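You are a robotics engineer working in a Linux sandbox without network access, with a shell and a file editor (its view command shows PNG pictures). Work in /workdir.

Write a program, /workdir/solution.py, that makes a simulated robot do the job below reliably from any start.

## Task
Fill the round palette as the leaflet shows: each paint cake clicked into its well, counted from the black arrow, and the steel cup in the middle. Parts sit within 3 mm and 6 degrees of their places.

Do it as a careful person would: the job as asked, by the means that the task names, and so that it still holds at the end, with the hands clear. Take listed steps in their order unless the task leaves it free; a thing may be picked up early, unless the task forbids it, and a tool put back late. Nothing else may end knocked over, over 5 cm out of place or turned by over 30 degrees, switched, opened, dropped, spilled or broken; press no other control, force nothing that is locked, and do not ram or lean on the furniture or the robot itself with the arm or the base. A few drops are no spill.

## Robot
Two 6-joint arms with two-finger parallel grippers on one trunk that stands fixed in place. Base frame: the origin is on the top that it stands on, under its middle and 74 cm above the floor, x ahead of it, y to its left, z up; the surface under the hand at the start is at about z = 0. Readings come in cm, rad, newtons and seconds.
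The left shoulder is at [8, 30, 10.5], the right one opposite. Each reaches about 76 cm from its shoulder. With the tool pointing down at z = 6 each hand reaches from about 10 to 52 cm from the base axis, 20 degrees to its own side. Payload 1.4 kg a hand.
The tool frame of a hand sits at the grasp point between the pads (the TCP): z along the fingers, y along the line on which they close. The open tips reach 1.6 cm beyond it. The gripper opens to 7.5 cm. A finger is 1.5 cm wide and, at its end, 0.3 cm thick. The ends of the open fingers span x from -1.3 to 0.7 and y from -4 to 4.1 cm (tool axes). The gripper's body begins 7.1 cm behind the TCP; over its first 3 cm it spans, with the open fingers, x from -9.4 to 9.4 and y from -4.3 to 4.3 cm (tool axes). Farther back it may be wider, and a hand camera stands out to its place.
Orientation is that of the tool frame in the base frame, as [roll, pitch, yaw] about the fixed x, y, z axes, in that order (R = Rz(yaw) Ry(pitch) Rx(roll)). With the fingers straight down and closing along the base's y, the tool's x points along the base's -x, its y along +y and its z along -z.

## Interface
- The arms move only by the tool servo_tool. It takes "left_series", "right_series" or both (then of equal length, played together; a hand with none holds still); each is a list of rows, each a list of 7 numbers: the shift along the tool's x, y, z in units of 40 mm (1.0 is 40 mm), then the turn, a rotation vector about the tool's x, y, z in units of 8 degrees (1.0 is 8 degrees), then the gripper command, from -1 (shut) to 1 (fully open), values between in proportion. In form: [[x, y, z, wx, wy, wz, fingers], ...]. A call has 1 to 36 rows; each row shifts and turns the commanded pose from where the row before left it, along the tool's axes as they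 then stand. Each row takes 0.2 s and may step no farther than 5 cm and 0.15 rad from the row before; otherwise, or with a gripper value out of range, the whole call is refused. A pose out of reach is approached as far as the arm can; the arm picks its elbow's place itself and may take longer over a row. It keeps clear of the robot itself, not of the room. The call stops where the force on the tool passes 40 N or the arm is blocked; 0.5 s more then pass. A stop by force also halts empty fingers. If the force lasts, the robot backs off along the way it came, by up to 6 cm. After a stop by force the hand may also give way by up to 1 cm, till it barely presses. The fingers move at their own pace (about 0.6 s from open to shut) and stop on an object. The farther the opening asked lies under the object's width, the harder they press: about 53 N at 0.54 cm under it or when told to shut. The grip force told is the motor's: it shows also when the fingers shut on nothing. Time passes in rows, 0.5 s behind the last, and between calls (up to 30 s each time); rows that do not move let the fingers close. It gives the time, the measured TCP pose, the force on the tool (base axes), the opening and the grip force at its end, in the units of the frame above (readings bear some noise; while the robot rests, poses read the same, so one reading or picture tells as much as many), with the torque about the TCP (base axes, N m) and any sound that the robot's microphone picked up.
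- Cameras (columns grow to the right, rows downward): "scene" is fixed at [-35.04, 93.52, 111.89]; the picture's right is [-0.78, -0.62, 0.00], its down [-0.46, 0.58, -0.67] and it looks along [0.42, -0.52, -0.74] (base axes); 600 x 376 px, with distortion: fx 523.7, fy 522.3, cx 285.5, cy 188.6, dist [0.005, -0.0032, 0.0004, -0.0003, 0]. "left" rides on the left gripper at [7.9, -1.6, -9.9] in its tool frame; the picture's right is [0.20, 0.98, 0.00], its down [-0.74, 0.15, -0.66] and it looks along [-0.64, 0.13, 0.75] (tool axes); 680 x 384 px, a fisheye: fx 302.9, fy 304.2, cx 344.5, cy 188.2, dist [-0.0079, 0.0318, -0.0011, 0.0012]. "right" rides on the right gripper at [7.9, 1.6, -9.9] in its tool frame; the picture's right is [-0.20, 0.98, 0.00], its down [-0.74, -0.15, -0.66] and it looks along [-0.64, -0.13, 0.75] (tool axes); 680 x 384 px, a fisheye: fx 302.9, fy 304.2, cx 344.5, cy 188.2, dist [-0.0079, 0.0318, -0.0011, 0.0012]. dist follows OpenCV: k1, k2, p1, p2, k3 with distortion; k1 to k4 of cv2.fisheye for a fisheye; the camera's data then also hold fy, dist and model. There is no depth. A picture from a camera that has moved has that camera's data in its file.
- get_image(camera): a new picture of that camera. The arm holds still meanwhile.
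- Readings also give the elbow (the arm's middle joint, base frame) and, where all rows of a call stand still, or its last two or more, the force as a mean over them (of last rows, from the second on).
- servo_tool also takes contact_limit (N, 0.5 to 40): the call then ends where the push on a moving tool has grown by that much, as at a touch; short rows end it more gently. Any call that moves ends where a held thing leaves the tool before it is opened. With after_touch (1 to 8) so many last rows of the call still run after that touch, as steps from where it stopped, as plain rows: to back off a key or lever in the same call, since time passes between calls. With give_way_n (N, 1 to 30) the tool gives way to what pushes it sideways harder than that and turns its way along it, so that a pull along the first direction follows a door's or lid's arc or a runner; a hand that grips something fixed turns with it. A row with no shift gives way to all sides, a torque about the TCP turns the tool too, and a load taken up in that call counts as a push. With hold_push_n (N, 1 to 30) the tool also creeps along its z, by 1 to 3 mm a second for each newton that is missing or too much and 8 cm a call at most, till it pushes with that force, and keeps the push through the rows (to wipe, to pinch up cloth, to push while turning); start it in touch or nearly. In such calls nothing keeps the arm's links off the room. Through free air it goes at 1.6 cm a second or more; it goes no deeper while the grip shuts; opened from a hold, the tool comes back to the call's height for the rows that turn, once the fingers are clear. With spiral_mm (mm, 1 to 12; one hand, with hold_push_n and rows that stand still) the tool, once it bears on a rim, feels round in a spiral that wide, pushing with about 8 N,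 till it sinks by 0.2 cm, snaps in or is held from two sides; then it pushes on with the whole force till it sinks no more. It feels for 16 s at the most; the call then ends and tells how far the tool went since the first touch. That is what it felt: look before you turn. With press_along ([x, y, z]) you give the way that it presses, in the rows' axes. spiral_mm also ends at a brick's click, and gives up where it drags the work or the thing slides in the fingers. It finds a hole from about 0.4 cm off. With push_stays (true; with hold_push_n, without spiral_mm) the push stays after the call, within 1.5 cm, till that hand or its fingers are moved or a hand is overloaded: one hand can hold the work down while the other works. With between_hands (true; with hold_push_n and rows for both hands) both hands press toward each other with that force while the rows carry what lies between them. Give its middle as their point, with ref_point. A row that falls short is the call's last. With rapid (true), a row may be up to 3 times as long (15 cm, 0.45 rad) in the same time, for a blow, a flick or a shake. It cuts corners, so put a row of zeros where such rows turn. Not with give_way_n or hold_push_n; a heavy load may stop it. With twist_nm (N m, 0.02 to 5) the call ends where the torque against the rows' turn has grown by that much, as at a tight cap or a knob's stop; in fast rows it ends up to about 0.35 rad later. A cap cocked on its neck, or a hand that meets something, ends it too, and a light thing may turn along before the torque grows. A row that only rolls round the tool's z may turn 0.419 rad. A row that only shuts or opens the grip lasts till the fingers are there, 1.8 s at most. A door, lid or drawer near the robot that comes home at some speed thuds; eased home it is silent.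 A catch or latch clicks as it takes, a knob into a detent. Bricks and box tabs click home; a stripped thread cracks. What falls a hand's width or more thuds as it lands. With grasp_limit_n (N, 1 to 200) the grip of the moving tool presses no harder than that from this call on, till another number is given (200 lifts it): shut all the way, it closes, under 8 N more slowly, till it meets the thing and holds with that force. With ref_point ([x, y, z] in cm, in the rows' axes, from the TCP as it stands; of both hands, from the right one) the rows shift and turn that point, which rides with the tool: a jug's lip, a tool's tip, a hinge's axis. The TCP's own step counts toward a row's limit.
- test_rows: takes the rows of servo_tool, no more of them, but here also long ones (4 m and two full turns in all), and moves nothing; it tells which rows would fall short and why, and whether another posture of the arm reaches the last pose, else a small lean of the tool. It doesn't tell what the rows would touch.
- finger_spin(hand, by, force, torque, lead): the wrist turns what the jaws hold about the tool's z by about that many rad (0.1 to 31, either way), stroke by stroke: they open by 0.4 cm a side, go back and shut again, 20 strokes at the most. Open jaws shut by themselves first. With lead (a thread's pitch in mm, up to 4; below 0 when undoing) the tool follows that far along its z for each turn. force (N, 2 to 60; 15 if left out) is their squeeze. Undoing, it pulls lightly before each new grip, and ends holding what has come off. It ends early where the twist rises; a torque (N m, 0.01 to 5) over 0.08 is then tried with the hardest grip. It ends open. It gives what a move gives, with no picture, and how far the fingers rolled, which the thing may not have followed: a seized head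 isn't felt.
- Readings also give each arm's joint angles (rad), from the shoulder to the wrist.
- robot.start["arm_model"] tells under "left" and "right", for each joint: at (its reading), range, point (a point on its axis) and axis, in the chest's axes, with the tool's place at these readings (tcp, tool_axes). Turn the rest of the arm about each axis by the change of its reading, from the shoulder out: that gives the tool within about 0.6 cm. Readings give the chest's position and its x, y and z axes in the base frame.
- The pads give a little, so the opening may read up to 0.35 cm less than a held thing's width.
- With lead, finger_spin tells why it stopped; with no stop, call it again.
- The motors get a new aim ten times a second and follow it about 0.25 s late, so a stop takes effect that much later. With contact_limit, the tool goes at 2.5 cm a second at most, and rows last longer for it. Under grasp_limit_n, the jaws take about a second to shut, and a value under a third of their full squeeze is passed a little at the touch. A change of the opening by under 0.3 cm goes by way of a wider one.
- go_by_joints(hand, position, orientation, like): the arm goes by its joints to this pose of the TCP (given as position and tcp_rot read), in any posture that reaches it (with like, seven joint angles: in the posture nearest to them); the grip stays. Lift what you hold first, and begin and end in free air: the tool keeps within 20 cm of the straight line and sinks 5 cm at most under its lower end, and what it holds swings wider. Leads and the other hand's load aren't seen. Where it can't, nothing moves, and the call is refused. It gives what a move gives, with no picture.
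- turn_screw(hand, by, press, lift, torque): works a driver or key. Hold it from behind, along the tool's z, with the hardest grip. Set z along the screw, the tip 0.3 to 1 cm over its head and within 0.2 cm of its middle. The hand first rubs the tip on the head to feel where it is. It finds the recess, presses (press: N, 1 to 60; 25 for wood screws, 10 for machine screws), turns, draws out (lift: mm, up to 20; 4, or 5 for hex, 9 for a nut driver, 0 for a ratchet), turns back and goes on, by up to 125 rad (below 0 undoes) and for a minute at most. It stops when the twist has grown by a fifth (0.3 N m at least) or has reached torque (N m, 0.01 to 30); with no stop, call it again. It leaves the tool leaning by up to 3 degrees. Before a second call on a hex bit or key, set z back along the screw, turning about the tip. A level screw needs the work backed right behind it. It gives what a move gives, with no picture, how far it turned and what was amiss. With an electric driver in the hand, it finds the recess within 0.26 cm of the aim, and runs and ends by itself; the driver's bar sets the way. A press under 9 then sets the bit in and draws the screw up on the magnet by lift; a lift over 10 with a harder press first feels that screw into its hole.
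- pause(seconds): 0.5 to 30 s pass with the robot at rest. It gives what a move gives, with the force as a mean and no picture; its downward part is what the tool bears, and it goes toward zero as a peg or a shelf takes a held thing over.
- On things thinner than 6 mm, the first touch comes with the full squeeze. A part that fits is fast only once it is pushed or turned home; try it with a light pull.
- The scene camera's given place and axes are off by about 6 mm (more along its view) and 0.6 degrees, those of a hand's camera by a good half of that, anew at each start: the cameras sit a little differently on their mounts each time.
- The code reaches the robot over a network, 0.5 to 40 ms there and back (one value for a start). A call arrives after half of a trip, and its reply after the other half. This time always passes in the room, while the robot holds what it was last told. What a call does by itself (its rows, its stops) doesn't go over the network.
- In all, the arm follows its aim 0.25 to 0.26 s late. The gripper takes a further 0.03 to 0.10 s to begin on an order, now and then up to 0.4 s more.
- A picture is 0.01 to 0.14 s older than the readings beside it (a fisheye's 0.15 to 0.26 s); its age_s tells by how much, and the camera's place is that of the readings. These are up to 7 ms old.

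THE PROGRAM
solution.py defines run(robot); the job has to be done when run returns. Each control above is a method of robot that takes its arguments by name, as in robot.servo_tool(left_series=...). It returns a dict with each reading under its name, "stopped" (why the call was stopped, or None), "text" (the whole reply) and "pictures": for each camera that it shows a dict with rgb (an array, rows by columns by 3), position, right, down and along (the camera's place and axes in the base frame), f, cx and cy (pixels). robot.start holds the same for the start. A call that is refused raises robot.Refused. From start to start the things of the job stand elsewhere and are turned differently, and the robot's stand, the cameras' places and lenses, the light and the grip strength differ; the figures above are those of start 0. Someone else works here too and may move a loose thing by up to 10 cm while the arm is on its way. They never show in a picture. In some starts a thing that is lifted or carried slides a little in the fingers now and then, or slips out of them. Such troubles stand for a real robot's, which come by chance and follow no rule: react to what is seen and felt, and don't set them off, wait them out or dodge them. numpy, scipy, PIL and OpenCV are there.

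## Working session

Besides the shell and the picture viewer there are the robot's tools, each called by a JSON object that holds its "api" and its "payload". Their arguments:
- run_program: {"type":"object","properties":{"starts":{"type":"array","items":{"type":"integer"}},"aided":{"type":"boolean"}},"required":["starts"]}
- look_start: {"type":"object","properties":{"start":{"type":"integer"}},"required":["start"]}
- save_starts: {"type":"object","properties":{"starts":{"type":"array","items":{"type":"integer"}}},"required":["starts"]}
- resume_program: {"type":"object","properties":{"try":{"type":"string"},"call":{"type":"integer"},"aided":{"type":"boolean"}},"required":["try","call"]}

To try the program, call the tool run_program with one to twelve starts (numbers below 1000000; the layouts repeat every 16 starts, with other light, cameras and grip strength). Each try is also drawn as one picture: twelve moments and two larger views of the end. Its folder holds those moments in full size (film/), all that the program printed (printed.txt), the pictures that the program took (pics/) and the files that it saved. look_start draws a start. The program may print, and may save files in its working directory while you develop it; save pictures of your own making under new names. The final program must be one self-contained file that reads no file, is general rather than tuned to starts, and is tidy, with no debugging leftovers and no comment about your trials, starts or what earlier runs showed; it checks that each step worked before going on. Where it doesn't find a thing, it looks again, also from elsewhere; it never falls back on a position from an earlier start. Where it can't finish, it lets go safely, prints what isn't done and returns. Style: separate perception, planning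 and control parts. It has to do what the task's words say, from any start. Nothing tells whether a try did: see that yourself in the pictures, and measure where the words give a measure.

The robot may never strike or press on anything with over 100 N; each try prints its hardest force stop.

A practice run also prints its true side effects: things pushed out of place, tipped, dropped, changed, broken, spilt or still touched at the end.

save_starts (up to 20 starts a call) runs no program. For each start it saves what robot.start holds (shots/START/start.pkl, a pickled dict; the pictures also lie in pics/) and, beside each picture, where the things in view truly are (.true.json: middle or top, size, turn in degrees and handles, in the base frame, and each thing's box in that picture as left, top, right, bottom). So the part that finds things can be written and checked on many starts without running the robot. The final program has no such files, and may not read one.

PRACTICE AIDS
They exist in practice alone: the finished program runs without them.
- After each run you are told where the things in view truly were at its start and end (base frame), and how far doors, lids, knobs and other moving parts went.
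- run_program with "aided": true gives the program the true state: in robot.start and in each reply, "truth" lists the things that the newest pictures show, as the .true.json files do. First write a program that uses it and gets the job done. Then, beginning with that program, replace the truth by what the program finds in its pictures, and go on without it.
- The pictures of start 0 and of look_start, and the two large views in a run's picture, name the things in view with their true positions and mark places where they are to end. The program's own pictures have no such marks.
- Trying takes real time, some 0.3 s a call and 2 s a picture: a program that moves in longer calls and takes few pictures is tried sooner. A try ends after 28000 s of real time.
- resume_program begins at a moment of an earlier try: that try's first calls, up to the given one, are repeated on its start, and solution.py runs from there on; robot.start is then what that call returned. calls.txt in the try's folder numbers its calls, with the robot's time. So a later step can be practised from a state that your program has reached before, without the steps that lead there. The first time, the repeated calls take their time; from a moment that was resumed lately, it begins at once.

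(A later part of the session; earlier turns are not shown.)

```bash
cd /workdir && sed -n 1,420p solution.py
```

```text
"""Fill the round palette as its leaflet shows.

Lengths are in cm, angles in rad, and a pose is a 4 x 4 matrix in the base frame.
The file has five parts: the job, geometry, perception, planning and control.
"""
import contextlib
import functools
import itertools
import re
from dataclasses import dataclass

import cv2
import numpy as np
from numpy.lib.stride_tricks import sliding_window_view
from scipy.ndimage import maximum_filter
from scipy.spatial.distance import cdist
from scipy.spatial.transform import Rotation

# ======================================================================
# The job: what the leaflet shows, and the sizes of the things
# ======================================================================

# Clockwise from the arrow. This is also the order of the leaflet's steps.
CAKES = ("yellow", "orange", "red", "pink", "purple", "blue", "teal", "green", "brown", "black", "white")
CUP = "cup"
PARTS = CAKES + (CUP,)

CAKE_RADIUS, CAKE_HEIGHT = 1.3, 1.7
CUP_RADIUS, CUP_BORE, CUP_HEIGHT = 2.3, 2.05, 3.6
PLATE_RADIUS, PLATE_TOP = 10.3, 1.2
SLOT_CIRCLE, SLOT_ANGLE = 8.04, np.pi / 6
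WELL_RING = (1.37, 1.635, 1.8)  # inner radius, outer radius, top
CUP_RING = (2.405, 2.745, 1.97)
ARROW = np.array([[6.91, -1.31, PLATE_TOP], [9.72, 0.0, PLATE_TOP], [6.91, 1.31, PLATE_TOP]])
BOARD_FLOOR = 0.6
LEAFLET_WIDTH, LEAFLET_DEPTH, LEAFLET_HEIGHT, LEAFLET_LEAN = 42.0, 19.3, 26.5, np.pi / 6


def radius_of(name):
    return CUP_RADIUS if name == CUP else CAKE_RADIUS


def height_of(name):
    return CUP_HEIGHT if name == CUP else CAKE_HEIGHT


def ring_of(name):
    return CUP_RING if name == CUP else WELL_RING


def seat_of(name):
    """The middle of a seated part's underside in the palette's frame, whose x is the arrow."""
    if name == CUP:
        return np.array([0.0, 0.0, PLATE_TOP])
    return SLOT_CIRCLE * heading(-SLOT_ANGLE * (CAKES.index(name) + 1)) + PLATE_TOP * UP


# ======================================================================
# Geometry and the arms' kinematics
# ======================================================================

UP = np.array([0.0, 0.0, 1.0])
MIRROR = {"left": -1, "right": 1}  # the left arm is the mirror image of the right one
ARM_BASE = {"left": np.array([6.0, 30.0, 0.0]), "right": np.array([6.0, -30.0, 0.0])}
SHOULDER = np.array([2.0, 0.0, 10.5])
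UPPER_ARM, FOREARM, WRIST = 26.4, np.array([-6.0, 0.0, 24.5]), 7.4
WRIST_TO_TCP = np.array([4.4, 0.0, 16.63])
JOINT_RANGE = np.array([[-2.58, 3.01], [-1.535, 2.059], [0.6, 3.054], [-1.535, 1.535], [0.035, 3.106], [-2.059, 2.059]])
FULL_OPENING = 7.5


def unit(v):
    return v / (np.linalg.norm(v, axis=-1, keepdims=True) + 1e-12)


def heading(angle):
    angle = np.asarray(angle, float)
    return np.stack([np.cos(angle), np.sin(angle), 0 * angle], -1)


def around(count):
    return heading(np.arange(count) * 2 * np.pi / count)


def rot_x(angle):
    c, s = np.cos(angle), np.sin(angle)
    return np.array([[1, 0, 0], [0, c, -s], [0, s, c]])


def rot_y(angle):
    c, s = np.cos(angle), np.sin(angle)
    return np.array([[c, 0, s], [0, 1, 0], [-s, 0, c]])


def rot_z(angle):
    c, s = np.cos(angle), np.sin(angle)
    return np.array([[c, -s, 0], [s, c, 0], [0, 0, 1]])


def from_rotvec(vector):
    return cv2.Rodrigues(np.asarray(vector, float))[0]


def to_rotvec(axes):
    return Rotation.from_matrix(axes).as_rotvec()


def angle_between(a, b):
    return float(np.arccos(np.clip(unit(a) @ unit(b), -1, 1)))


def turn_onto(a, b):
    """The smallest rotation that takes direction a to direction b."""
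    axis = np.cross(a, b)
    if np.linalg.norm(axis) < 1e-9:
        axis = np.cross(a, np.eye(3)[np.argmin(np.abs(a))])
    return from_rotvec(unit(axis) * angle_between(a, b))


def make_pose(position=(0, 0, 0), axes=np.eye(3)):
    pose = np.eye(4)
    pose[:3, :3], pose[:3, 3] = axes, position
    return pose


def invert(pose):
    return make_pose(-pose[:3, 3] @ pose[:3, :3], pose[:3, :3].T)


def transform(pose, points):
    return np.asarray(points, float) @ pose[:3, :3].T + pose[:3, 3]


def shifted(pose, shift):
    return make_pose(pose[:3, 3] + shift, pose[:3, :3])


def displaced(pose, change):
    """The pose after a shift and a turn about its own origin, both in the parent's axes."""
    return make_pose(pose[:3, 3] + change[:3], from_rotvec(change[3:]) @ pose[:3, :3])


def difference(pose, reference):
    return np.r_[pose[:3, 3] - reference[:3, 3], to_rotvec(pose[:3, :3] @ reference[:3, :3].T)]


def pose_distance(a, b):
    return np.linalg.norm(difference(a, b) * [1, 1, 1, 10, 10, 10])


def yaw_of(pose):
    return float(np.arctan2(pose[1, 0], pose[0, 0]))


def is_upright(pose):
    return angle_between(pose[:3, 2], UP) < 0.15


def carried_along(pose, before, after):
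    """A pose after it has moved together with a round part."""
    turn = turn_onto(before[:3, 2], after[:3, 2])
    return make_pose(after[:3, 3] + turn @ (pose - before)[:3, 3], turn @ pose[:3, :3])


def flat_distance(a, b):
    return np.linalg.norm(np.asarray(a)[..., :2] - np.asarray(b)[..., :2], axis=-1)


def bearing(side, point):
    """The direction of a point as seen from that arm's base."""
    return float(np.arctan2(point[1] - ARM_BASE[side][1], point[0] - ARM_BASE[side][0]))


def tool_axes(yaw, lean=0.0):
    """Fingers down, the camera facing along yaw; a positive lean swings the tips ahead."""
    return rot_z(yaw) @ rot_y(np.pi - lean)


def arm_chain(side, joints):
    """The tool's pose, and the places of shoulder, elbow, forearm's end and wrist."""
    sign = MIRROR[side]
    swing = rot_z(sign * joints[0])
    upper, fore, hand = (swing @ rot_y(a) for a in np.cumsum(joints[1:4]))
    links = [swing @ SHOULDER, UPPER_ARM * upper[:, 2], fore @ FOREARM, WRIST * hand[:, 2]]
    points = ARM_BASE[side] + np.cumsum(links, 0)
    axes = hand @ rot_x(sign * (joints[4] - np.pi / 2)) @ rot_z(sign * joints[5])
    return make_pose(points[3] + axes @ WRIST_TO_TCP, axes), points


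def joints_for(side, pose):
    """The elbow-up joint angles for a tool pose, whatever their limits."""
    sign = MIRROR[side]
    wrist = transform(pose, -WRIST_TO_TCP)
    swing = bearing(side, wrist)
    local = rot_z(-swing) @ pose[:3, :3]
    pitch = np.arctan2(local[0, 2], local[2, 2]) % (2 * np.pi)
    out = flat_distance(wrist, ARM_BASE[side]) - SHOULDER[0] - WRIST * np.sin(pitch)
    up = wrist[2] - SHOULDER[2] - WRIST * np.cos(pitch)
    fore = np.linalg.norm(FOREARM)
    cosine = np.clip((out ** 2 + up ** 2 - UPPER_ARM ** 2 - fore ** 2) / (2 * UPPER_ARM * fore), -1, 1)
    bend = np.arccos(cosine)
    lift = np.arctan2(out, up) - np.arctan2(fore * np.sin(bend), UPPER_ARM + fore * cosine)
    elbow = bend - np.arctan2(FOREARM[0], FOREARM[2])
    return np.array([sign * swing, lift, elbow, pitch - lift - elbow,
                     np.pi / 2 - sign * np.arcsin(np.clip(local[1, 2], -1, 1)),
                     sign * np.arctan2(local[1, 0], local[1, 1])])


def joint_margin(joints):
    return min((joints - JOINT_RANGE[:, 0]).min(), (JOINT_RANGE[:, 1] - joints).min())


# Bodies are arrays (n, 4) of spheres (middle and radius) or of posts that stand on the table (x, y, top and radius).

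def spheres_between(start, end, count):
    return np.linspace(start, end, count)


def moved_spheres(pose, spheres):
    return np.c_[transform(pose, spheres[:, :3]), spheres[:, 3]]


@functools.lru_cache
def hand_spheres(side, opening):
    finger = np.vstack([spheres_between((0.5, 0.15, 1.4, 0.2), (0.5, 0.35, -1.5, 0.4), 4),
                        spheres_between((-0.2, 0.15, 1.4, 0.2), (-2.4, 0.35, -1.5, 0.4), 5),
                        [(0.3, 0.7, -3.3, 0.8), (-3.7, 0.7, -3.6, 0.8)],
                        spheres_between((-0.1, 1.1, -5.8, 1.2), (-8.4, 1.1, -6.8, 1.1), 5)]) + [0, opening / 2, 0, 0]
    rail = [(x, y, -8.4, 1.5) for x in (-2.4, -6.4) for y in (-3.2, 0, 3.2)]
    body = spheres_between((-4.4, 0, -11, 3.1), (-4.4, 0, -17, 3.1), 3)
    camera = spheres_between((0, 0, -13.5, 0.9), (8.7, 1.7 * MIRROR[side], -10.8, 1.7), 4)
    return np.vstack([finger, finger * [1, -1, 1, 1], rail, body, camera])


def arm_spheres(side, tool, opening):
    """The arm as two bodies: from its base to the forearm, and the wrist with the hand."""
    _, (shoulder, elbow, forearm, wrist) = arm_chain(side, joints_for(side, tool))
    across = np.cross(UP, heading(bearing(side, wrist)))
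    ahead, raised = np.cross(unit(wrist - forearm), across), np.cross(unit(forearm - elbow), across)
    links = np.vstack([spheres_between([*ARM_BASE[side] + 2.5 * UP, 3.6], [*shoulder, 3.8], 3),
                       spheres_between([*shoulder, 3.3], [*elbow, 4.3], 8)[1:],
                       spheres_between([*elbow + 0.2 * (forearm - elbow) + 4.7 * raised, 4.3], [*forearm, 3.2], 6)])
    hand = np.vstack([[*forearm, 4.0], [*wrist + 6 * ahead, 4.0],
                      moved_spheres(tool, hand_spheres(side, round(opening, 1)))])
    return links, hand


MAST = np.vstack([(0, 0, 1.5, 4.8), (0, 0, 5.7, 4.6), spheres_between((-1.7, 0, 10, 3.1), (-17, 0, 52, 2.3), 15)])
ARM_FEET = np.array([[x, y + along, 5.3, 4.0] for x, y, _ in ARM_BASE.values() for along in np.linspace(-8, 8, 7)])


def gaps(spheres, others):
    """For each sphere, its distance from the nearest of the others."""
    return (cdist(spheres[:, :3], others[:, :3]) - others[:, 3]).min(1) - spheres[:, 3]


def post_gap(spheres, posts):
    """The least distance between any of the spheres and any of the posts."""
    beside = np.maximum(cdist(spheres[:, :2], posts[:, :2]) - posts[:, 3], 0)
    above = np.maximum(spheres[:, 2:3] - posts[:, 2], 0)
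    return (np.hypot(beside, above) - spheres[:, 3:]).min()


# ======================================================================
# Perception: pictures and contour fitting
# ======================================================================


def sample(image, pixels):
    """Values of a float image between its pixels; NaN outside it."""
    flat = np.asarray(pixels, np.float32).reshape(-1, 2)
    grid = np.pad(flat, ((0, 256 - len(flat) % 256), (0, 0))).reshape(-1, 256, 2)
    values = cv2.remap(image, grid, None, cv2.INTER_LINEAR, borderValue=(np.nan,) * 3)
    return values.reshape(-1, *image.shape[2:])[:len(flat)].reshape(*np.shape(pixels)[:-1], *image.shape[2:])


def given_camera_pose(picture):
    u, _, vt = np.linalg.svd(np.column_stack([picture["right"], picture["down"], picture["along"]]))
    return make_pose(picture["position"], u @ vt)


TABLE_COLOUR = np.array([137.0, 153.0, 133.0], np.float32)  # in white light


def greenness(rgb):
    return np.log(rgb + 12) @ np.float32([-0.5, 1, -0.5])


def colourfulness(rgb):
    return np.ptp(rgb, axis=-1) / (rgb.max(-1) + 25)


def balanced(rgb):
    """The picture without its colour cast and at a standard brightness; the table top is the reference."""
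    green = greenness(rgb)
    table = (green > 0.07) & (green < 0.3)
    return rgb * TABLE_COLOUR / np.median(rgb[table], 0) if table.sum() > 500 else rgb


PAINTS = {"yellow": (223, 187, 36), "orange": (228, 123, 51), "red": (211, 62, 52), "pink": (229, 116, 158),
          "purple": (120, 67, 144), "blue": (57, 83, 166), "teal": (52, 140, 138), "green": (86, 155, 58),
          "brown": (129, 79, 55), "black": (61, 57, 58), "white": (231, 227, 217)}


def likeness(rgb, name):
    """How much (0 to 1) each pixel looks like that cake, in light or shade."""
    if name == "black":
        return np.clip((110 - rgb.max(-1)) / 55, 0, 1) * np.clip(3 - 10 * colourfulness(rgb), 0, 1)
    if name == "white":
        return np.clip((rgb.min(-1) - 90) / 130, 0, 1) * np.clip(1.4 - 10 * np.abs(greenness(rgb)), 0, 1)
    grey = unit(np.ones(3, np.float32))
    tint, wanted = unit(rgb + 4) - grey, unit(np.float32(PAINTS[name]) + 4) - grey
    share = tint @ wanted / (wanted @ wanted)
    stray = np.linalg.norm(tint - share[..., None] * wanted, axis=-1)
    return np.clip(share, 0, 1) * np.exp(-(stray / 0.16) ** 2)


def paint_of(colours):
    """For each colour, the name of the nearest paint; an empty name where the colour is not known."""
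    def traits(rgb):
        return np.c_[unit(rgb + 4), 0.12 * np.log(rgb.max(1) + 4)]

    nearest = cdist(traits(colours), traits(np.array(list(PAINTS.values())))).argmin(1)
    return np.where(np.isnan(colours[:, 0]), "", np.array(list(PAINTS))[nearest])


def is_table(rgb):
    return (greenness(rgb) > 0.06) & (colourfulness(rgb) < 0.3)


def is_ground(rgb):
    """Table, board or palette, as against the room around them."""
    return is_table(rgb) | (colourfulness(rgb) < 0.14)


class View:
    """A picture with its lens and its camera's pose. Pixels that show nothing of use are NaN."""

    def __init__(self, picture, pose):
        self.pose = pose
        self.focal = np.array([picture["f"], picture.get("fy", picture["f"])])
        self.centre = np.array([picture["cx"], picture["cy"]])
        self.fisheye = picture.get("model") == "fisheye"
        self.dist = np.array(picture.get("dist", np.zeros(5)), float)
        self.rgb = balanced(cv2.GaussianBlur(np.asarray(picture["rgb"], np.float32), (0, 0), 0.6))
        if self.fisheye:
            self.hide(cv2.dilate(cv2.erode(np.uint8(self.rgb.max(2) < 8), np.ones((7, 7))), np.ones((15, 15))))

    @property
    def eye(self):
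        return self.pose[:3, 3]

    def hide(self, mask):
        self.rgb[mask > 0] = np.nan

    def project(self, points):
        local = (np.asarray(points, float) - self.eye) @ self.pose[:3, :3]
        if self.fisheye:
            off_axis = np.hypot(local[..., 0], local[..., 1]) + 1e-12
            theta = np.arctan2(off_axis, local[..., 2])
            bent = theta * np.polyval([*self.dist[3::-1], 1], np.minimum(theta, 1.3) ** 2)
            return local[..., :2] * (bent / off_axis)[..., None] * self.focal + self.centre
        x, y = np.moveaxis(local[..., :2] / np.maximum(local[..., 2:], 1e-3), -1, 0)
        k1, k2, p1, p2, k3 = self.dist
        r2 = np.minimum(x * x + y * y, 2.0)
        gain = 1 + r2 * (k1 + r2 * (k2 + r2 * k3))
        return np.stack([x * gain + 2 * p1 * x * y + p2 * (r2 + 2 * x * x),
                         y * gain + 2 * p2 * x * y + p1 * (r2 + 2 * y * y)], -1) * self.focal + self.centre

    def colours(self, points):
        return sample(self.rgb, self.project(points))

    def pixels_per_cm(self, point):
        return self.focal[0] / np.linalg.norm(point - self.eye)

    def silhouette(self, solids, margin=0):
        """A mask of the convex solids that are given by their corners."""
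        mask = np.zeros(self.rgb.shape[:2], np.uint8)
        for corners in solids:
            pixels = np.clip(self.project(corners), -4000, 4000)
            cv2.fillConvexPoly(mask, cv2.convexHull(np.int32(np.round(pixels))), 1)
        return cv2.dilate(mask, cv2.getStructuringElement(cv2.MORPH_ELLIPSE, (2 * margin + 1,) * 2))


def cylinder(pose, radius, height, count=16):
    rim = radius * around(count)
    return transform(pose, np.vstack([rim, rim + height * UP]))


# A contour is an array (n, 3, 3). For each of its points it holds the place, the
# direction along the contour, and the direction across it in which the picture gets brighter.

def circle_contour(centre, radius, count, brighter_outside):
    radial = around(count)
    return np.stack([centre + radius * radial, np.cross(UP, radial), radial if brighter_outside else -radial], 1)


def line_contour(start, end, count, brighter):
    points = start + np.linspace(0.12, 0.88, count)[:, None] * (end - start)
    return np.stack([points, np.tile(unit(end - start), (count, 1)), np.tile(brighter, (count, 1))], 1)


def contour_in_view(view, pose, contour):
    """The pixels of a contour, and its normals there, which point to the brighter side."""
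    pixels = view.project(transform(pose, contour[:, 0]))
    along, across = (view.project(transform(pose, contour[:, 0] + 0.01 * contour[:, k])) - pixels for k in (1, 2))
    normals = unit(along[:, ::-1] * [1, -1])
    return pixels, normals * np.where((normals * across).sum(1) < 0, -1, 1)[:, None]


def strongest_edges(strength, offsets):
    """For each row, the offset and height of its peak. Rows with gaps or without a peak get height 0."""
    whole = np.isfinite(strength).all(1)
    strength = np.nan_to_num(strength)
    best = strength.argmax(1)
    inner, rows = np.clip(best, 1, len(offsets) - 2), np.arange(len(best))
    before, peak, after = (strength[rows, inner + k] for k in (-1, 0, 1))
    between = np.clip(0.5 * (before - after) / (before - 2 * peak + after - 1e-9), -1, 1)
    return offsets[inner] + between * (offsets[1] - offsets[0]), peak * (whole & (best == inner)), whole
```

{"api": "run_program", "payload": {"starts": [200,201,202,203,204,205,206,207,208,209,210,211]}}

```text
start 200: the program ran to its end; ended at 485 s after 339 calls; force stops 0; side effects: none; picture: runs/022_start200/film.png
truly, at the start (base frame, cm): round palette middle [28.8, 3.1, 1.0], turned 175.0 degrees; steel water cup middle [37.4, -14.2, 2.4], turned 12.0 degrees; yellow paint cake middle [44.4, -3.2, 0.9], turned -65.0 degrees; orange paint cake middle [27.5, 28.8, 1.5], turned -16.0 degrees; red paint cake middle [16.7, -12.3, 0.9], turned 27.0 degrees; pink paint cake middle [44.6, 11.8, 0.9], turned -104.0 degrees; purple paint cake middle [6.1, 12.2, 0.9], turned 10.0 degrees; blue paint cake middle [19.1, -31.0, 0.9], turned -178.0 degrees; teal paint cake middle [33.6, 42.7, 0.9], turned 72.0 degrees; green paint cake middle [39.2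, -23.6, 1.5], turned 84.0 degrees; brown paint cake middle [34.0, 22.4, 1.5], turned 139.0 degrees; black paint cake middle [28.7, -31.4, 0.9], turned -73.0 degrees; white paint cake middle [16.0, 23.6, 0.9], turned -144.0 degrees; first cake board middle [31.5, 26.0, 0.5], turned -90.0 degrees; second cake board middle [31.5, -18.0, 0.5], turned -90.0 degrees; colour wheel leaflet middle [59.6, 6.9, 13.3], turned -89.0 degrees
truly, at the end (base frame, cm): round palette middle [28.8, 3.1, 1.0], turned 175.0 degrees; steel water cup middle [28.9, 3.1, 3.0], turned 40.0 degrees; yellow paint cake middle [24.2, -3.4, 2.1], turned -46.0 degrees; orange paint cake middle [21.6, -0.3, 2.1], turned -75.0 degrees; red paint cake middle [20.9, 3.8, 2.1], turned 43.0 degrees; pink paint cake middle [22.3, 7.7, 2.1], turned -144.0 degrees; purple paint cake middle [25.5, 10.4, 2.1], turned -27.0 degrees; blue paint cake middle [29.5, 11.1, 2.1], turned -80.0 degrees; teal paint cake middle [33.4, 9.6, 2.1], turned 11.0 degrees; green paint cake middle [36.1, 6.5, 2.1], turned 147.0 degrees; brown paint cake middle [36.8, 2.4, 2.1], turned 102.0 degrees; black paint cake middle [35.4, -1.5, 2.1], turned -25.0 degrees; white paint cake middle [32.2, -4.2, 2.1], turned 127.0 degrees; first cake board middle [31.5, 26.0, 0.5], turned -90.0 degrees; second cake board middle [31.5, -18.0, 0.5], turned -90.0 degrees
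The palette is filled.

start 201: the program ran to its end; ended at 452 s after 331 calls; force stops 0; side effects: none; picture: runs/022_start201/film.png
truly, at the start (base frame, cm): round palette middle [31.3, 8.0, 1.0], turned -94.0 degrees; steel water cup middle [10.2, -5.2, 1.8], turned 46.0 degrees; yellow paint cake middle [17.0, 12.4, 0.9], turned 159.0 degrees; orange paint cake middle [45.4, 8.0, 0.9], turned 93.0 degrees; red paint cake middle [46.4, -17.6, 0.9], turned 68.0 degrees; pink paint cake middle [18.1, 27.8, 0.9], turned 52.0 degrees; purple paint cake middle [30.7, 28.2, 1.5], turned 28.0 degrees; blue paint cake middle [40.0, -23.3, 1.5], turned -19.0 degrees; teal paint cake middle [17.2, -1.0, 0.9], turned 12.0 degrees; green paint cake middle [27.7, -20.6, 1.5], turned 97.0 degrees; brown paint cake middle [55.7, 36.5, 0.9], turned -66.0 degrees; black paint cake middle [16.4, -7.8, 0.9], turned 9.0 degrees; white paint cake middle [26.7, 32.8, 1.5], turned -76.0 degrees; first cake board middle [31.5, 31.0, 0.5], turned -90.0 degrees; second cake board middle [32.9, -16.2, 0.5], turned -101.0 degrees; colour wheel leaflet middle [59.0, 11.5, 13.3], turned -88.0 degrees
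truly, at the end (base frame, cm): round palette middle [31.3, 8.0, 1.0], turned -94.0 degrees; steel water cup middle [31.4, 8.1, 3.0], turned 89.0 degrees; yellow paint cake middle [37.9, 3.5, 2.1], turned 178.0 degrees; orange paint cake middle [34.8, 0.8, 2.1], turned 101.0 degrees; red paint cake middle [30.7, 0.1, 2.1], turned 102.0 degrees; pink paint cake middle [26.8, 1.4, 2.1], turned -26.0 degrees; purple paint cake middle [24.1, 4.6, 2.1], turned -23.0 degrees; blue paint cake middle [23.4, 8.7, 2.1], turned 35.0 degrees; teal paint cake middle [24.7, 12.6, 2.1], turned 9.0 degrees; green paint cake middle [27.9, 15.3, 2.1], turned 138.0 degrees; brown paint cake middle [32.0, 16.0, 2.1], turned -10.0 degrees; black paint cake middle [35.9, 14.6, 2.1], turned 57.0 degrees; white paint cake middle [38.6, 11.5, 2.1], turned -115.0 degrees; first cake board middle [31.5, 31.0, 0.5], turned -90.0 degrees; second cake board middle [32.9, -16.2, 0.5], turned -101.0 degrees
The palette is filled.

start 202: the program ran to its end; ended at 470 s after 333 calls; force stops 0; side effects: none; picture: runs/022_start202/film.png
truly, at the start (base frame, cm): round palette middle [31.5, 4.0, 1.0], turned -90.0 degrees; steel water cup middle [29.8, -13.9, 2.4], turned -63.0 degrees; yellow paint cake middle [44.8, 0.6, 0.9], turned -101.0 degrees; orange paint cake middle [14.4, 8.3, 0.9], turned 103.0 degrees; red paint cake middle [13.5, 1.2, 0.9], turned 10.0 degrees; pink paint cake middle [24.4, 23.4, 1.5], turned -138.0 degrees; purple paint cake middle [45.3, 6.7, 0.9], turned 3.0 degrees; blue paint cake middle [38.6, -30.5, 0.9], turned 74.0 degrees; teal paint cake middle [15.8, 29.6, 0.9], turned 42.0 degrees; green paint cake middle [46.0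, -6.4, 0.9], turned 144.0 degrees; brown paint cake middle [38.8, 25.4, 1.5], turned -115.0 degrees; black paint cake middle [12.8, -17.9, 0.9], turned -44.0 degrees; white paint cake middle [44.4, 21.9, 0.9], turned -13.0 degrees; first cake board middle [31.5, 26.0, 0.5], turned -90.0 degrees; second cake board middle [30.4, -17.5, 0.5], turned -86.0 degrees; colour wheel leaflet middle [60.1, 5.7, 13.3], turned -90.0 degrees
truly, at the end (base frame, cm): round palette middle [31.5, 4.0, 1.0], turned -90.0 degrees; steel water cup middle [31.6, 4.0, 3.0], turned -44.0 degrees; yellow paint cake middle [38.4, 0.0, 2.1], turned -106.0 degrees; orange paint cake middle [35.5, -2.9, 2.1], turned 67.0 degrees; red paint cake middle [31.5, -4.0, 2.1], turned -21.0 degrees; pink paint cake middle [27.5, -2.9, 2.1], turned 173.0 degrees; purple paint cake middle [24.6, 0.0, 2.1], turned -25.0 degrees; blue paint cake middle [23.5, 4.0, 2.1], turned 140.0 degrees; teal paint cake middle [24.6, 8.0, 2.1], turned -51.0 degrees; green paint cake middle [27.5, 10.9, 2.1], turned 175.0 degrees; brown paint cake middle [31.5, 12.0, 2.1], turned -141.0 degrees; black paint cake middle [35.5, 10.9, 2.1], turned -42.0 degrees; white paint cake middle [38.4, 8.0, 2.1], turned -35.0 degrees; first cake board middle [31.5, 26.0, 0.5], turned -90.0 degrees; second cake board middle [30.4, -17.5, 0.5], turned -86.0 degrees
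The palette is filled.

start 203: the program ran to its end; ended at 458 s after 324 calls; force stops 0; side effects: none; picture: runs/022_start203/film.png
truly, at the start (base frame, cm): round palette middle [30.4, -0.7, 1.0], turned -87.0 degrees; steel water cup middle [22.8, -38.4, 1.8], turned -161.0 degrees; orange paint cake middle [29.2, 17.6, 1.5], turned -135.0 degrees; red paint cake middle [14.6, -35.8, 0.9], turned 34.0 degrees; pink paint cake middle [45.4, 30.3, 0.9], turned -57.0 degrees; purple paint cake middle [25.7, 33.5, 0.9], turned 119.0 degrees; blue paint cake middle [14.9, -1.7, 0.9], turned 60.0 degrees; teal paint cake middle [17.3, 37.3, 0.9], turned 149.0 degrees; green paint cake middle [29.9, -23.4, 1.5], turned 157.0 degrees; brown paint cake middle [23.9, 19.9, 1.5], turned -173.0 degrees; black paint cake middle [41.9, -18.2, 0.9], turned -100.0 degrees; white paint cake middle [18.3, 23.0, 1.5], turned -104.0 degrees; second cake board middle [26.5, -23.0, 0.5], turned -90.0 degrees; first cake board middle [25.0, 20.7, 0.5], turned -90.0 degrees; colour wheel leaflet middle [55.4, 2.5, 13.3], turned -90.0 degrees
truly, at the end (base frame, cm): round palette middle [30.4, -0.7, 1.0], turned -87.0 degrees; steel water cup middle [30.5, -0.6, 3.0], turned -73.0 degrees; yellow paint cake middle [37.6, -4.3, 2.1], turned 66.0 degrees; orange paint cake middle [34.8, -7.4, 2.1], turned 178.0 degrees; red paint cake middle [30.8, -8.7, 2.1], turned 99.0 degrees; pink paint cake middle [26.8, -7.8, 2.1], turned -119.0 degrees; purple paint cake middle [23.7, -5.0, 2.1], turned 45.0 degrees; blue paint cake middle [22.5, -1.0, 2.1], turned 73.0 degrees; teal paint cake middle [23.3, 3.0, 2.1], turned 24.0 degrees; green paint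 cake middle [26.1, 6.1, 2.1], turned -157.0 degrees; brown paint cake middle [30.1, 7.3, 2.1], turned -176.0 degrees; black paint cake middle [34.1, 6.5, 2.1], turned -79.0 degrees; white paint cake middle [37.2, 3.7, 2.1], turned -151.0 degrees; second cake board middle [26.5, -23.0, 0.5], turned -90.0 degrees; first cake board middle [25.0, 20.7, 0.5], turned -90.0 degrees
The palette is filled.

start 204: the program ran to its end; ended at 457 s after 332 calls; force stops 0; side effects: none; picture: runs/022_start204/film.png
truly, at the start (base frame, cm): round palette middle [31.5, -6.0, 1.0], turned -90.0 degrees; steel water cup middle [32.9, -43.1, 1.8], turned 8.0 degrees; yellow paint cake middle [15.6, -24.7, 0.9], turned 29.0 degrees; orange paint cake middle [25.7, 29.2, 0.9], turned 72.0 degrees; pink paint cake middle [15.7, -12.4, 0.9], turned -38.0 degrees; purple paint cake middle [9.6, 16.2, 0.9], turned -6.0 degrees; blue paint cake middle [17.3, -4.3, 0.9], turned 143.0 degrees; teal paint cake middle [8.0, -2.1, 0.9], turned -71.0 degrees; green paint cake middle [41.7, -22.9, 1.5], turned -101.0 degrees; black paint cake middle [31.7, -30.0, 1.5], turned -63.0 degrees; white paint cake middle [45.1, -5.8, 0.9], turned 95.0 degrees; second cake board middle [33.3, -26.7, 0.5], turned -93.0 degrees; first cake board middle [34.6, 15.4, 0.5], turned -96.0 degrees; colour wheel leaflet middle [59.5, -5.7, 13.3], turned -89.0 degrees; light switch rocker middle [73.6, 30.0, 40.3], turned to 7.0 degrees (shut -7.0, open 7.0)
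truly, at the end (base frame, cm): round palette middle [31.5, -6.0, 1.0], turned -90.0 degrees; steel water cup middle [31.5, -6.0, 3.0], turned 79.0 degrees; yellow paint cake middle [38.4, -10.0, 2.1], turned 66.0 degrees; orange paint cake middle [35.5, -12.9, 2.1], turned 19.0 degrees; red paint cake middle [31.5, -14.0, 2.1], turned -36.0 degrees; pink paint cake middle [27.5, -12.9, 2.1], turned -62.0 degrees; purple paint cake middle [24.6, -10.0, 2.1], turned -24.0 degrees; blue paint cake middle [23.5, -6.0, 2.1], turned 150.0 degrees; teal paint cake middle [24.6, -2.0, 2.1], turned -80.0 degrees; green paint cake middle [27.5, 0.9, 2.1], turned -56.0 degrees; brown paint cake middle [31.5, 2.0, 2.1], turned 34.0 degrees; black paint cake middle [35.5, 0.9, 2.1], turned -27.0 degrees; white paint cake middle [38.4, -2.0, 2.1], turned 68.0 degrees; second cake board middle [33.3, -26.7, 0.5], turned -93.0 degrees; first cake board middle [34.6, 15.4, 0.5], turned -96.0 degrees
truly, parts that move: light switch rocker turns from -7 (shut) to 7 (open) degrees: 7 at the start, 7 to 7 on the way, 7 at the end
The palette is filled.

start 205: the program ran to its end; ended at 453 s after 329 calls; force stops 0; side effects: none; picture: runs/022_start205/film.png
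truly, at the start (base frame, cm): round palette middle [31.5, -11.0, 1.0], turned -90.0 degrees; steel water cup middle [36.0, -48.3, 1.8], turned 20.0 degrees; yellow paint cake middle [15.9, -34.6, 0.9], turned -173.0 degrees; orange paint cake middle [17.0, 24.4, 0.9], turned 177.0 degrees; red paint cake middle [27.6, -49.7, 0.9], turned -7.0 degrees; pink paint cake middle [30.8, 9.2, 1.5], turned -172.0 degrees; purple paint cake middle [44.9, 4.3, 0.9], turned -135.0 degrees; blue paint cake middle [45.1, -27.3, 0.9], turned 32.0 degrees; teal paint cake middle [24.7, 5.6, 1.5], turned 116.0 degrees; green paint cake middle [9.7, -14.4, 0.9], turned -93.0 degrees; brown paint cake middle [17.4, -14.4, 0.9], turned -131.0 degrees; black paint cake middle [45.0, -12.0, 0.9], turned -177.0 degrees; white paint cake middle [10.9, -4.0, 0.9], turned -173.0 degrees; second cake board middle [31.5, -33.0, 0.5], turned -90.0 degrees; first cake board middle [31.5, 11.0, 0.5], turned -90.0 degrees; colour wheel leaflet middle [58.4, -6.1, 13.3], turned -90.0 degrees
truly, at the end (base frame, cm): round palette middle [31.5, -11.0, 1.0], turned -90.0 degrees; steel water cup middle [31.5, -11.0, 3.0], turned 87.0 degrees; yellow paint cake middle [38.4, -15.0, 2.1], turned -87.0 degrees; orange paint cake middle [35.5, -17.9, 2.1], turned 122.0 degrees; red paint cake middle [31.5, -19.0, 2.1], turned 58.0 degrees; pink paint cake middle [27.5, -17.9, 2.1], turned 158.0 degrees; purple paint cake middle [24.6, -15.0, 2.1], turned -168.0 degrees; blue paint cake middle [23.5, -11.0, 2.1], turned 87.0 degrees; teal paint cake middle [24.6, -7.0, 2.1], turned 106.0 degrees; green paint cake middle [27.5, -4.1, 2.1], turned -97.0 degrees; brown paint cake middle [31.5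, -3.0, 2.1], turned -127.0 degrees; black paint cake middle [35.5, -4.1, 2.1], turned -172.0 degrees; white paint cake middle [38.4, -7.0, 2.1], turned 120.0 degrees; second cake board middle [31.5, -33.0, 0.5], turned -90.0 degrees; first cake board middle [31.5, 11.0, 0.5], turned -90.0 degrees
orange: it did not enter its well
The palette is filled.

start 206: the program ran to its end; ended at 451 s after 341 calls; force stops 0; side effects: none; picture: runs/022_start206/film.png
truly, at the start (base frame, cm): round palette middle [30.5, -16.2, 1.0], turned -96.0 degrees; steel water cup middle [42.6, -54.0, 1.8], turned 155.0 degrees; yellow paint cake middle [49.6, -42.1, 0.9], turned 116.0 degrees; orange paint cake middle [23.9, 4.6, 1.5], turned -26.0 degrees; red paint cake middle [27.6, -44.0, 1.5], turned 163.0 degrees; pink paint cake middle [45.4, 3.5, 0.9], turned -93.0 degrees; purple paint cake middle [20.0, 19.2, 0.9], turned -66.0 degrees; blue paint cake middle [17.0, -35.8, 0.9], turned 5.0 degrees; teal paint cake middle [44.7, -5.8, 0.9], turned 92.0 degrees; green paint cake middle [13.1, -17.1, 0.9], turned 116.0 degrees; brown paint cake middle [51.9, 11.7, 0.9], turned -70.0 degrees; black paint cake middle [7.9, -44.4, 0.9], turned 99.0 degrees; white paint cake middle [12.2, -5.3, 0.9], turned -85.0 degrees; second cake board middle [31.5, -38.0, 0.5], turned -90.0 degrees; first cake board middle [31.5, 6.0, 0.5], turned -90.0 degrees
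truly, at the end (base frame, cm): round palette middle [30.5, -16.2, 1.0], turned -96.0 degrees; steel water cup middle [30.5, -16.3, 3.0], turned -141.0 degrees; yellow paint cake middle [37.0, -20.9, 2.1], turned 161.0 degrees; orange paint cake middle [33.8, -23.5, 2.1], turned -77.0 degrees; red paint cake middle [29.7, -24.2, 2.1], turned -148.0 degrees; pink paint cake middle [25.9, -22.7, 2.1], turned -126.0 degrees; purple paint cake middle [23.2, -19.5, 2.1], turned -133.0 degrees; blue paint cake middle [22.6, -15.5, 2.1], turned 115.0 degrees; teal paint cake middle [24.0, -11.6, 2.1], turned 106.0 degrees; green paint cake middle [27.2, -8.9, 2.1], turned 119.0 degrees; brown paint cake middle [31.3, -8.3, 2.1], turned -57.0 degrees; black paint cake middle [35.2, -9.7, 2.1], turned -148.0 degrees; white paint cake middle [37.8, -12.9, 2.1], turned -159.0 degrees; second cake board middle [31.5, -38.0, 0.5], turned -90.0 degrees; first cake board middle [31.5, 6.0, 0.5], turned -90.0 degrees
The palette is filled.

start 207: the program ran to its end; ended at 446 s after 329 calls; force stops 0; side effects: none; picture: runs/022_start207/film.png
truly, at the start (base frame, cm): round palette middle [31.5, 14.0, 1.0], turned -90.0 degrees; steel water cup middle [50.4, -18.7, 1.8], turned -32.0 degrees; yellow paint cake middle [8.3, 3.3, 0.9], turned 55.0 degrees; orange paint cake middle [45.7, 45.8, 0.9], turned -145.0 degrees; red paint cake middle [8.3, 8.4, 0.9], turned 3.0 degrees; pink paint cake middle [46.1, 21.5, 0.9], turned -166.0 degrees; purple paint cake middle [14.1, 9.7, 0.9], turned 99.0 degrees; blue paint cake middle [8.0, -7.9, 0.9], turned -105.0 degrees; teal paint cake middle [44.9, 9.4, 0.9], turned 179.0 degrees; green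 paint cake middle [27.3, -13.3, 1.5], turned -13.0 degrees; brown paint cake middle [24.2, 35.1, 1.5], turned -128.0 degrees; black paint cake middle [45.3, -3.6, 0.9], turned 124.0 degrees; white paint cake middle [29.9, 35.5, 1.5], turned -143.0 degrees; first cake board middle [29.7, 34.9, 0.5], turned -87.0 degrees; colour wheel leaflet middle [59.7, 15.2, 13.3], turned -89.0 degrees; second cake board middle [31.5, -8.0, 0.5], turned -90.0 degrees
truly, at the end (base frame, cm): round palette middle [31.5, 14.0, 1.0], turned -90.0 degrees; steel water cup middle [31.5, 14.1, 3.0], turned 12.0 degrees; yellow paint cake middle [38.4, 10.0, 2.1], turned 166.0 degrees; orange paint cake middle [35.5, 7.1, 2.1], turned -171.0 degrees; red paint cake middle [31.5, 6.0, 2.1], turned -29.0 degrees; pink paint cake middle [27.5, 7.1, 2.1], turned 160.0 degrees; purple paint cake middle [24.6, 10.0, 2.1], turned 121.0 degrees; blue paint cake middle [23.5, 14.0, 2.1], turned -59.0 degrees; teal paint cake middle [24.6, 18.0, 2.1], turned 161.0 degrees; green paint cake middle [27.5, 20.9, 2.1], turned 41.0 degrees; brown paint cake middle [31.5, 22.0, 2.1], turned -173.0 degrees; black paint cake middle [35.5, 20.9, 2.1], turned 148.0 degrees; white paint cake middle [38.4, 18.0, 2.1], turned -177.0 degrees; first cake board middle [29.7, 34.9, 0.5], turned -87.0 degrees; second cake board middle [31.5, -8.0, 0.5], turned -90.0 degrees
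cup: it did not enter its well
The palette is filled.

start 208: the program ran to its end; ended at 548 s after 433 calls; force stops 0; side effects: none; picture: runs/022_start208/film.png
truly, at the start (base frame, cm): round palette middle [28.4, 24.4, 1.0], turned -95.0 degrees; steel water cup middle [34.6, -13.5, 1.8], turned -100.0 degrees; yellow paint cake middle [52.5, -6.6, 0.9], turned 93.0 degrees; orange paint cake middle [11.8, 46.9, 0.9], turned -144.0 degrees; red paint cake middle [34.8, 6.7, 1.5], turned 151.0 degrees; pink paint cake middle [38.5, 40.9, 1.5], turned -145.0 degrees; purple paint cake middle [43.5, 26.7, 0.9], turned 114.0 degrees; blue paint cake middle [22.5, 4.8, 1.5], turned -11.0 degrees; teal paint cake middle [13.6, 30.2, 0.9], turned 113.0 degrees; green paint cake middle [12.3, 2.1, 0.9], turned 110.0 degrees; brown paint cake middle [21.8, 58.2, 0.9], turned 144.0 degrees; black paint cake middle [43.8, 33.9, 0.9], turned 19.0 degrees; white paint cake middle [43.8, 61.3, 0.9], turned 179.0 degrees; colour wheel leaflet middle [58.5, 24.7, 13.3], turned -90.0 degrees; first cake board middle [31.5, 46.0, 0.5], turned -90.0 degrees; second cake board middle [31.5, 2.0, 0.5], turned -90.0 degrees
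truly, at the end (base frame, cm): round palette middle [28.4, 24.4, 1.0], turned -95.0 degrees; steel water cup middle [28.5, 24.4, 3.0], turned -70.0 degrees; yellow paint cake middle [35.0, 19.8, 2.1], turned -163.0 degrees; orange paint cake middle [31.8, 17.2, 2.1], turned 119.0 degrees; red paint cake middle [27.7, 16.4, 2.1], turned 159.0 degrees; pink paint cake middle [23.8, 17.9, 2.1], turned 150.0 degrees; purple paint cake middle [21.2, 21.0, 2.1], turned 112.0 degrees; blue paint cake middle [20.5, 25.1, 2.1], turned -7.0 degrees; teal paint cake middle [21.9, 29.0, 2.1], turned 74.0 degrees; green paint cake middle [25.1, 31.7, 2.1], turned -168.0 degrees; brown paint cake middle [29.1, 32.4, 2.1], turned 89.0 degrees; black paint cake middle [33.0, 31.0, 2.1], turned 15.0 degrees; white paint cake middle [35.7, 27.8, 2.1], turned 136.0 degrees; first cake board middle [31.5, 46.0, 0.5], turned -90.0 degrees
truly, parts that move: light switch rocker turns from -7 (shut) to 7 (open) degrees: 7 at the start, 7 to 7 on the way, 7 at the end
pink: it does not show under the hand as expected
cup: it did not enter its well
cup: it does not show properly between the fingers
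cup: it did not enter its well
The palette is filled.

start 209: the program ran to its end; ended at 451 s after 343 calls; force stops 0; side effects: none; picture: runs/022_start209/film.png
truly, at the start (base frame, cm): round palette middle [34.2, -16.9, 1.0], turned -93.0 degrees; steel water cup middle [28.3, -37.7, 2.4], turned 18.0 degrees; yellow paint cake middle [44.4, -38.4, 0.9], turned -54.0 degrees; orange paint cake middle [10.6, -16.5, 0.9], turned -92.0 degrees; pink paint cake middle [28.4, 3.6, 1.5], turned 138.0 degrees; purple paint cake middle [35.7, 8.1, 1.5], turned 130.0 degrees; blue paint cake middle [37.0, -42.6, 1.5], turned 104.0 degrees; teal paint cake middle [51.5, 13.3, 0.9], turned 87.0 degrees; green paint cake middle [11.7, -10.1, 0.9], turned 132.0 degrees; brown paint cake middle [39.2, 0.2, 1.5], turned 88.0 degrees; black paint cake middle [13.5, -23.9, 0.9], turned 87.0 degrees; white paint cake middle [13.7, 10.9, 0.9], turned -178.0 degrees; second cake board middle [30.4, -40.2, 0.5], turned -84.0 degrees; colour wheel leaflet middle [57.3, -13.3, 13.3], turned -90.0 degrees; first cake board middle [30.7, 4.8, 0.5], turned -95.0 degrees
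truly, at the end (base frame, cm): round palette middle [34.2, -16.9, 1.0], turned -93.0 degrees; steel water cup middle [34.2, -17.0, 3.0], turned 60.0 degrees; yellow paint cake middle [40.9, -21.3, 2.1], turned -17.0 degrees; orange paint cake middle [37.8, -24.0, 2.1], turned -125.0 degrees; red paint cake middle [33.8, -24.9, 2.1], turned -66.0 degrees; pink paint cake middle [29.9, -23.6, 2.1], turned 98.0 degrees; purple paint cake middle [27.1, -20.5, 2.1], turned 90.0 degrees; blue paint cake middle [26.2, -16.5, 2.1], turned 169.0 degrees; teal paint cake middle [27.5, -12.5, 2.1], turned 79.0 degrees; green paint cake middle [30.6, -9.8, 2.1], turned 99.0 degrees; brown paint cake middle [34.6, -8.9, 2.1], turned 83.0 degrees; black paint cake middle [38.6, -10.2, 2.1], turned 115.0 degrees; white paint cake middle [41.3, -13.3, 2.1], turned 118.0 degrees; second cake board middle [30.4, -40.2, 0.5], turned -84.0 degrees; first cake board middle [30.7, 4.8, 0.5], turned -95.0 degrees
The palette is filled.

start 210: the program ran to its end; ended at 462 s after 335 calls; force stops 0; side effects: none; picture: runs/022_start210/film.png
truly, at the start (base frame, cm): round palette middle [31.2, -6.6, 1.0], turned -88.0 degrees; steel water cup middle [38.4, -23.3, 2.4], turned 134.0 degrees; yellow paint cake middle [47.4, -34.2, 0.9], turned -124.0 degrees; orange paint cake middle [33.2, 17.1, 1.5], turned -97.0 degrees; red paint cake middle [21.7, -44.4, 0.9], turned -27.0 degrees; pink paint cake middle [12.3, 6.0, 0.9], turned -132.0 degrees; purple paint cake middle [49.6, 27.2, 0.9], turned 138.0 degrees; blue paint cake middle [46.0, -1.8, 0.9], turned 5.0 degrees; teal paint cake middle [39.4, 10.8, 1.5], turned 141.0 degrees; green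 paint cake middle [35.2, -42.5, 0.9], turned -57.0 degrees; brown paint cake middle [13.6, 11.8, 0.9], turned 68.0 degrees; black paint cake middle [15.5, -14.7, 0.9], turned -37.0 degrees; white paint cake middle [22.1, 18.6, 1.5], turned -108.0 degrees; second cake board middle [31.5, -28.0, 0.5], turned -90.0 degrees; first cake board middle [30.7, 16.0, 0.5], turned -92.0 degrees; colour wheel leaflet middle [59.7, -4.7, 13.3], turned -87.0 degrees
truly, at the end (base frame, cm): round palette middle [31.2, -6.6, 1.0], turned -88.0 degrees; steel water cup middle [31.2, -6.6, 3.0], turned 165.0 degrees; yellow paint cake middle [38.3, -10.3, 2.1], turned -87.0 degrees; orange paint cake middle [35.5, -13.4, 2.1], turned -127.0 degrees; red paint cake middle [31.5, -14.6, 2.1], turned 48.0 degrees; pink paint cake middle [27.5, -13.6, 2.1], turned 174.0 degrees; purple paint cake middle [24.4, -10.8, 2.1], turned 77.0 degrees; blue paint cake middle [23.2, -6.8, 2.1], turned 22.0 degrees; teal paint cake middle [24.2, -2.8, 2.1], turned 109.0 degrees; green paint cake middle [27.0, 0.2, 2.1], turned 23.0 degrees; brown paint cake middle [31.0, 1.4, 2.1], turned 39.0 degrees; black paint cake middle [35.0, 0.5, 2.1], turned -5.0 degrees; white paint cake middle [38.0, -2.4, 2.1], turned -119.0 degrees; second cake board middle [31.5, -28.0, 0.5], turned -90.0 degrees; first cake board middle [30.7, 16.0, 0.5], turned -92.0 degrees
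The palette is filled.

start 211: the program ran to its end; ended at 514 s after 354 calls; force stops 0; side effects: none; picture: runs/022_start211/film.png
truly, at the start (base frame, cm): round palette middle [35.4, -2.1, 1.0], turned -87.0 degrees; steel water cup middle [37.4, -20.5, 2.4], turned -119.0 degrees; yellow paint cake middle [22.3, -29.1, 1.5], turned -22.0 degrees; orange paint cake middle [42.5, 34.4, 0.9], turned 151.0 degrees; red paint cake middle [27.1, -27.9, 1.5], turned 25.0 degrees; pink paint cake middle [34.5, 37.6, 0.9], turned 65.0 degrees; purple paint cake middle [37.3, 32.1, 0.9], turned -175.0 degrees; blue paint cake middle [5.9, -13.4, 0.9], turned 91.0 degrees; teal paint cake middle [20.9, -0.3, 0.9], turned 130.0 degrees; green paint cake middle [14.5, -0.9, 0.9], turned 45.0 degrees; brown paint cake middle [14.2, 24.8, 0.9], turned 97.0 degrees; black paint cake middle [36.7, -28.5, 1.5], turned -151.0 degrees; white paint cake middle [25.6, 16.2, 1.5], turned 63.0 degrees; second cake board middle [31.5, -23.0, 0.5], turned -90.0 degrees; first cake board middle [31.5, 21.0, 0.5], turned -90.0 degrees; colour wheel leaflet middle [58.9, 2.7, 13.3], turned -89.0 degrees
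truly, at the end (base frame, cm): round palette middle [35.4, -2.1, 1.0], turned -86.0 degrees; steel water cup middle [35.4, -2.1, 3.0], turned -104.0 degrees; yellow paint cake middle [42.6, -5.6, 2.1], turned 32.0 degrees; orange paint cake middle [39.8, -8.7, 2.1], turned 60.0 degrees; red paint cake middle [35.9, -10.1, 2.1], turned 54.0 degrees; pink paint cake middle [31.8, -9.2, 2.1], turned -7.0 degrees; purple paint cake middle [28.7, -6.5, 2.1], turned 123.0 degrees; blue paint cake middle [27.4, -2.6, 2.1], turned 72.0 degrees; teal paint cake middle [28.2, 1.5, 2.1], turned 120.0 degrees; green paint cake middle [31.0, 4.6, 2.1], turned 23.0 degrees; brown paint cake middle [34.9, 5.9, 2.1], turned 99.0 degrees; black paint cake middle [39.0, 5.1, 2.1], turned -117.0 degrees; white paint cake middle [42.1, 2.3, 2.1], turned 60.0 degrees; second cake board middle [31.5, -23.0, 0.5], turned -90.0 degrees; first cake board middle [31.5, 21.0, 0.5], turned -90.0 degrees
cup: it is not where it was seen
The palette is filled.
```

```bash
cd /workdir && ls runs/022_start208 && ls runs/022_start208/pics | wc -l && cat runs/022_start208/printed.txt | cut -c1-300 && wc -l runs/022_start208/calls.txt && tail -130 runs/022_start208/calls.txt | cut -c1-220
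```

```text
calls.txt
film
film.png
pics
printed.txt
solution.py
234
pink: it does not show under the hand as expected
cup: it did not enter its well
cup: it does not show properly between the fingers
cup: it did not enter its well
The palette is filled.
433 runs/022_start208/calls.txt
304 380.8 s servo_tool
305 382.0 s servo_tool
306 383.1 s servo_tool
307 383.1 s get_image
308 384.6 s servo_tool
309 387.1 s servo_tool
310 388.3 s servo_tool
311 389.8 s servo_tool
312 392.1 s servo_tool
313 392.2 s get_image
314 392.8 s test_rows
315 396.0 s servo_tool
316 396.0 s get_image
317 396.2 s test_rows
318 398.3 s servo_tool
319 398.4 s get_image
320 399.7 s servo_tool
321 401.3 s servo_tool
322 403.6 s servo_tool
323 403.9 s test_rows
324 407.2 s servo_tool
325 407.2 s get_image
326 407.6 s test_rows
327 409.9 s servo_tool
328 410.0 s get_image
329 411.2 s servo_tool
330 412.3 s servo_tool
331 413.5 s servo_tool
332 414.6 s servo_tool
333 417.2 s servo_tool
334 418.3 s servo_tool
335 419.9 s servo_tool
336 422.2 s servo_tool
337 422.2 s get_image
338 423.1 s test_rows
339 426.8 s servo_tool
340 426.8 s get_image
341 427.4 s test_rows
342 428.8 s servo_tool
343 428.8 s get_image
344 429.0 s test_rows
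345 431.1 s servo_tool
346 431.2 s get_image
347 432.4 s servo_tool
348 433.3 s servo_tool
349 434.8 s servo_tool
350 437.2 s servo_tool
351 437.4 s test_rows
352 441.2 s servo_tool
353 441.2 s get_image
354 441.6 s test_rows
355 443.9 s servo_tool
356 443.9 s get_image
357 445.6 s servo_tool
358 445.7 s get_image
359 447.4 s servo_tool
360 448.5 s servo_tool
361 451.1 s servo_tool
362 452.2 s servo_tool
363 452.2 s get_image
364 455.1 s servo_tool
365 455.1 s get_image
366 456.9 s servo_tool
367 456.9 s get_image
368 457.4 s test_rows
369 458.9 s servo_tool
370 459.0 s get_image
371 459.3 s test_rows
372 461.6 s servo_tool
373 461.7 s get_image
374 463.4 s servo_tool
375 465.9 s servo_tool
376 467.0 s servo_tool
377 467.1 s get_image
378 469.5 s servo_tool
379 469.8 s test_rows
380 470.9 s servo_tool
381 470.9 s get_image
382 471.3 s test_rows
383 473.6 s servo_tool
384 473.6 s get_image
385 475.4 s servo_tool
386 476.5 s servo_tool
387 479.1 s servo_tool
388 480.2 s servo_tool
389 480.3 s get_image
390 483.1 s servo_tool
391 483.1 s get_image
392 484.8 s servo_tool
393 484.9 s get_image
394 485.4 s test_rows
395 489.2 s servo_tool
396 489.2 s test_rows
397 491.6 s servo_tool
398 494.1 s servo_tool
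399 495.2 s servo_tool
400 496.8 s servo_tool
401 498.9 s servo_tool
402 499.4 s test_rows
403 501.0 s servo_tool
404 501.0 s get_image
405 501.2 s test_rows
406 503.5 s servo_tool
407 503.6 s get_image
408 504.8 s servo_tool
409 506.3 s servo_tool
410 508.6 s servo_tool
411 508.9 s test_rows
412 512.4 s servo_tool
413 512.5 s get_image
414 512.8 s test_rows
415 515.1 s servo_tool
416 515.2 s get_image
417 516.4 s servo_tool
418 517.5 s servo_tool
419 520.1 s servo_tool
420 521.2 s servo_tool
421 521.3 s get_image
422 523.1 s servo_tool
423 525.4 s servo_tool
424 525.4 s get_image
425 527.1 s servo_tool
426 527.1 s get_image
427 531.5 s servo_tool
428 537.1 s servo_tool
429 537.2 s get_image
430 542.8 s servo_tool
431 545.2 s servo_tool
432 545.2 s get_image
433 548.3 s servo_tool
```

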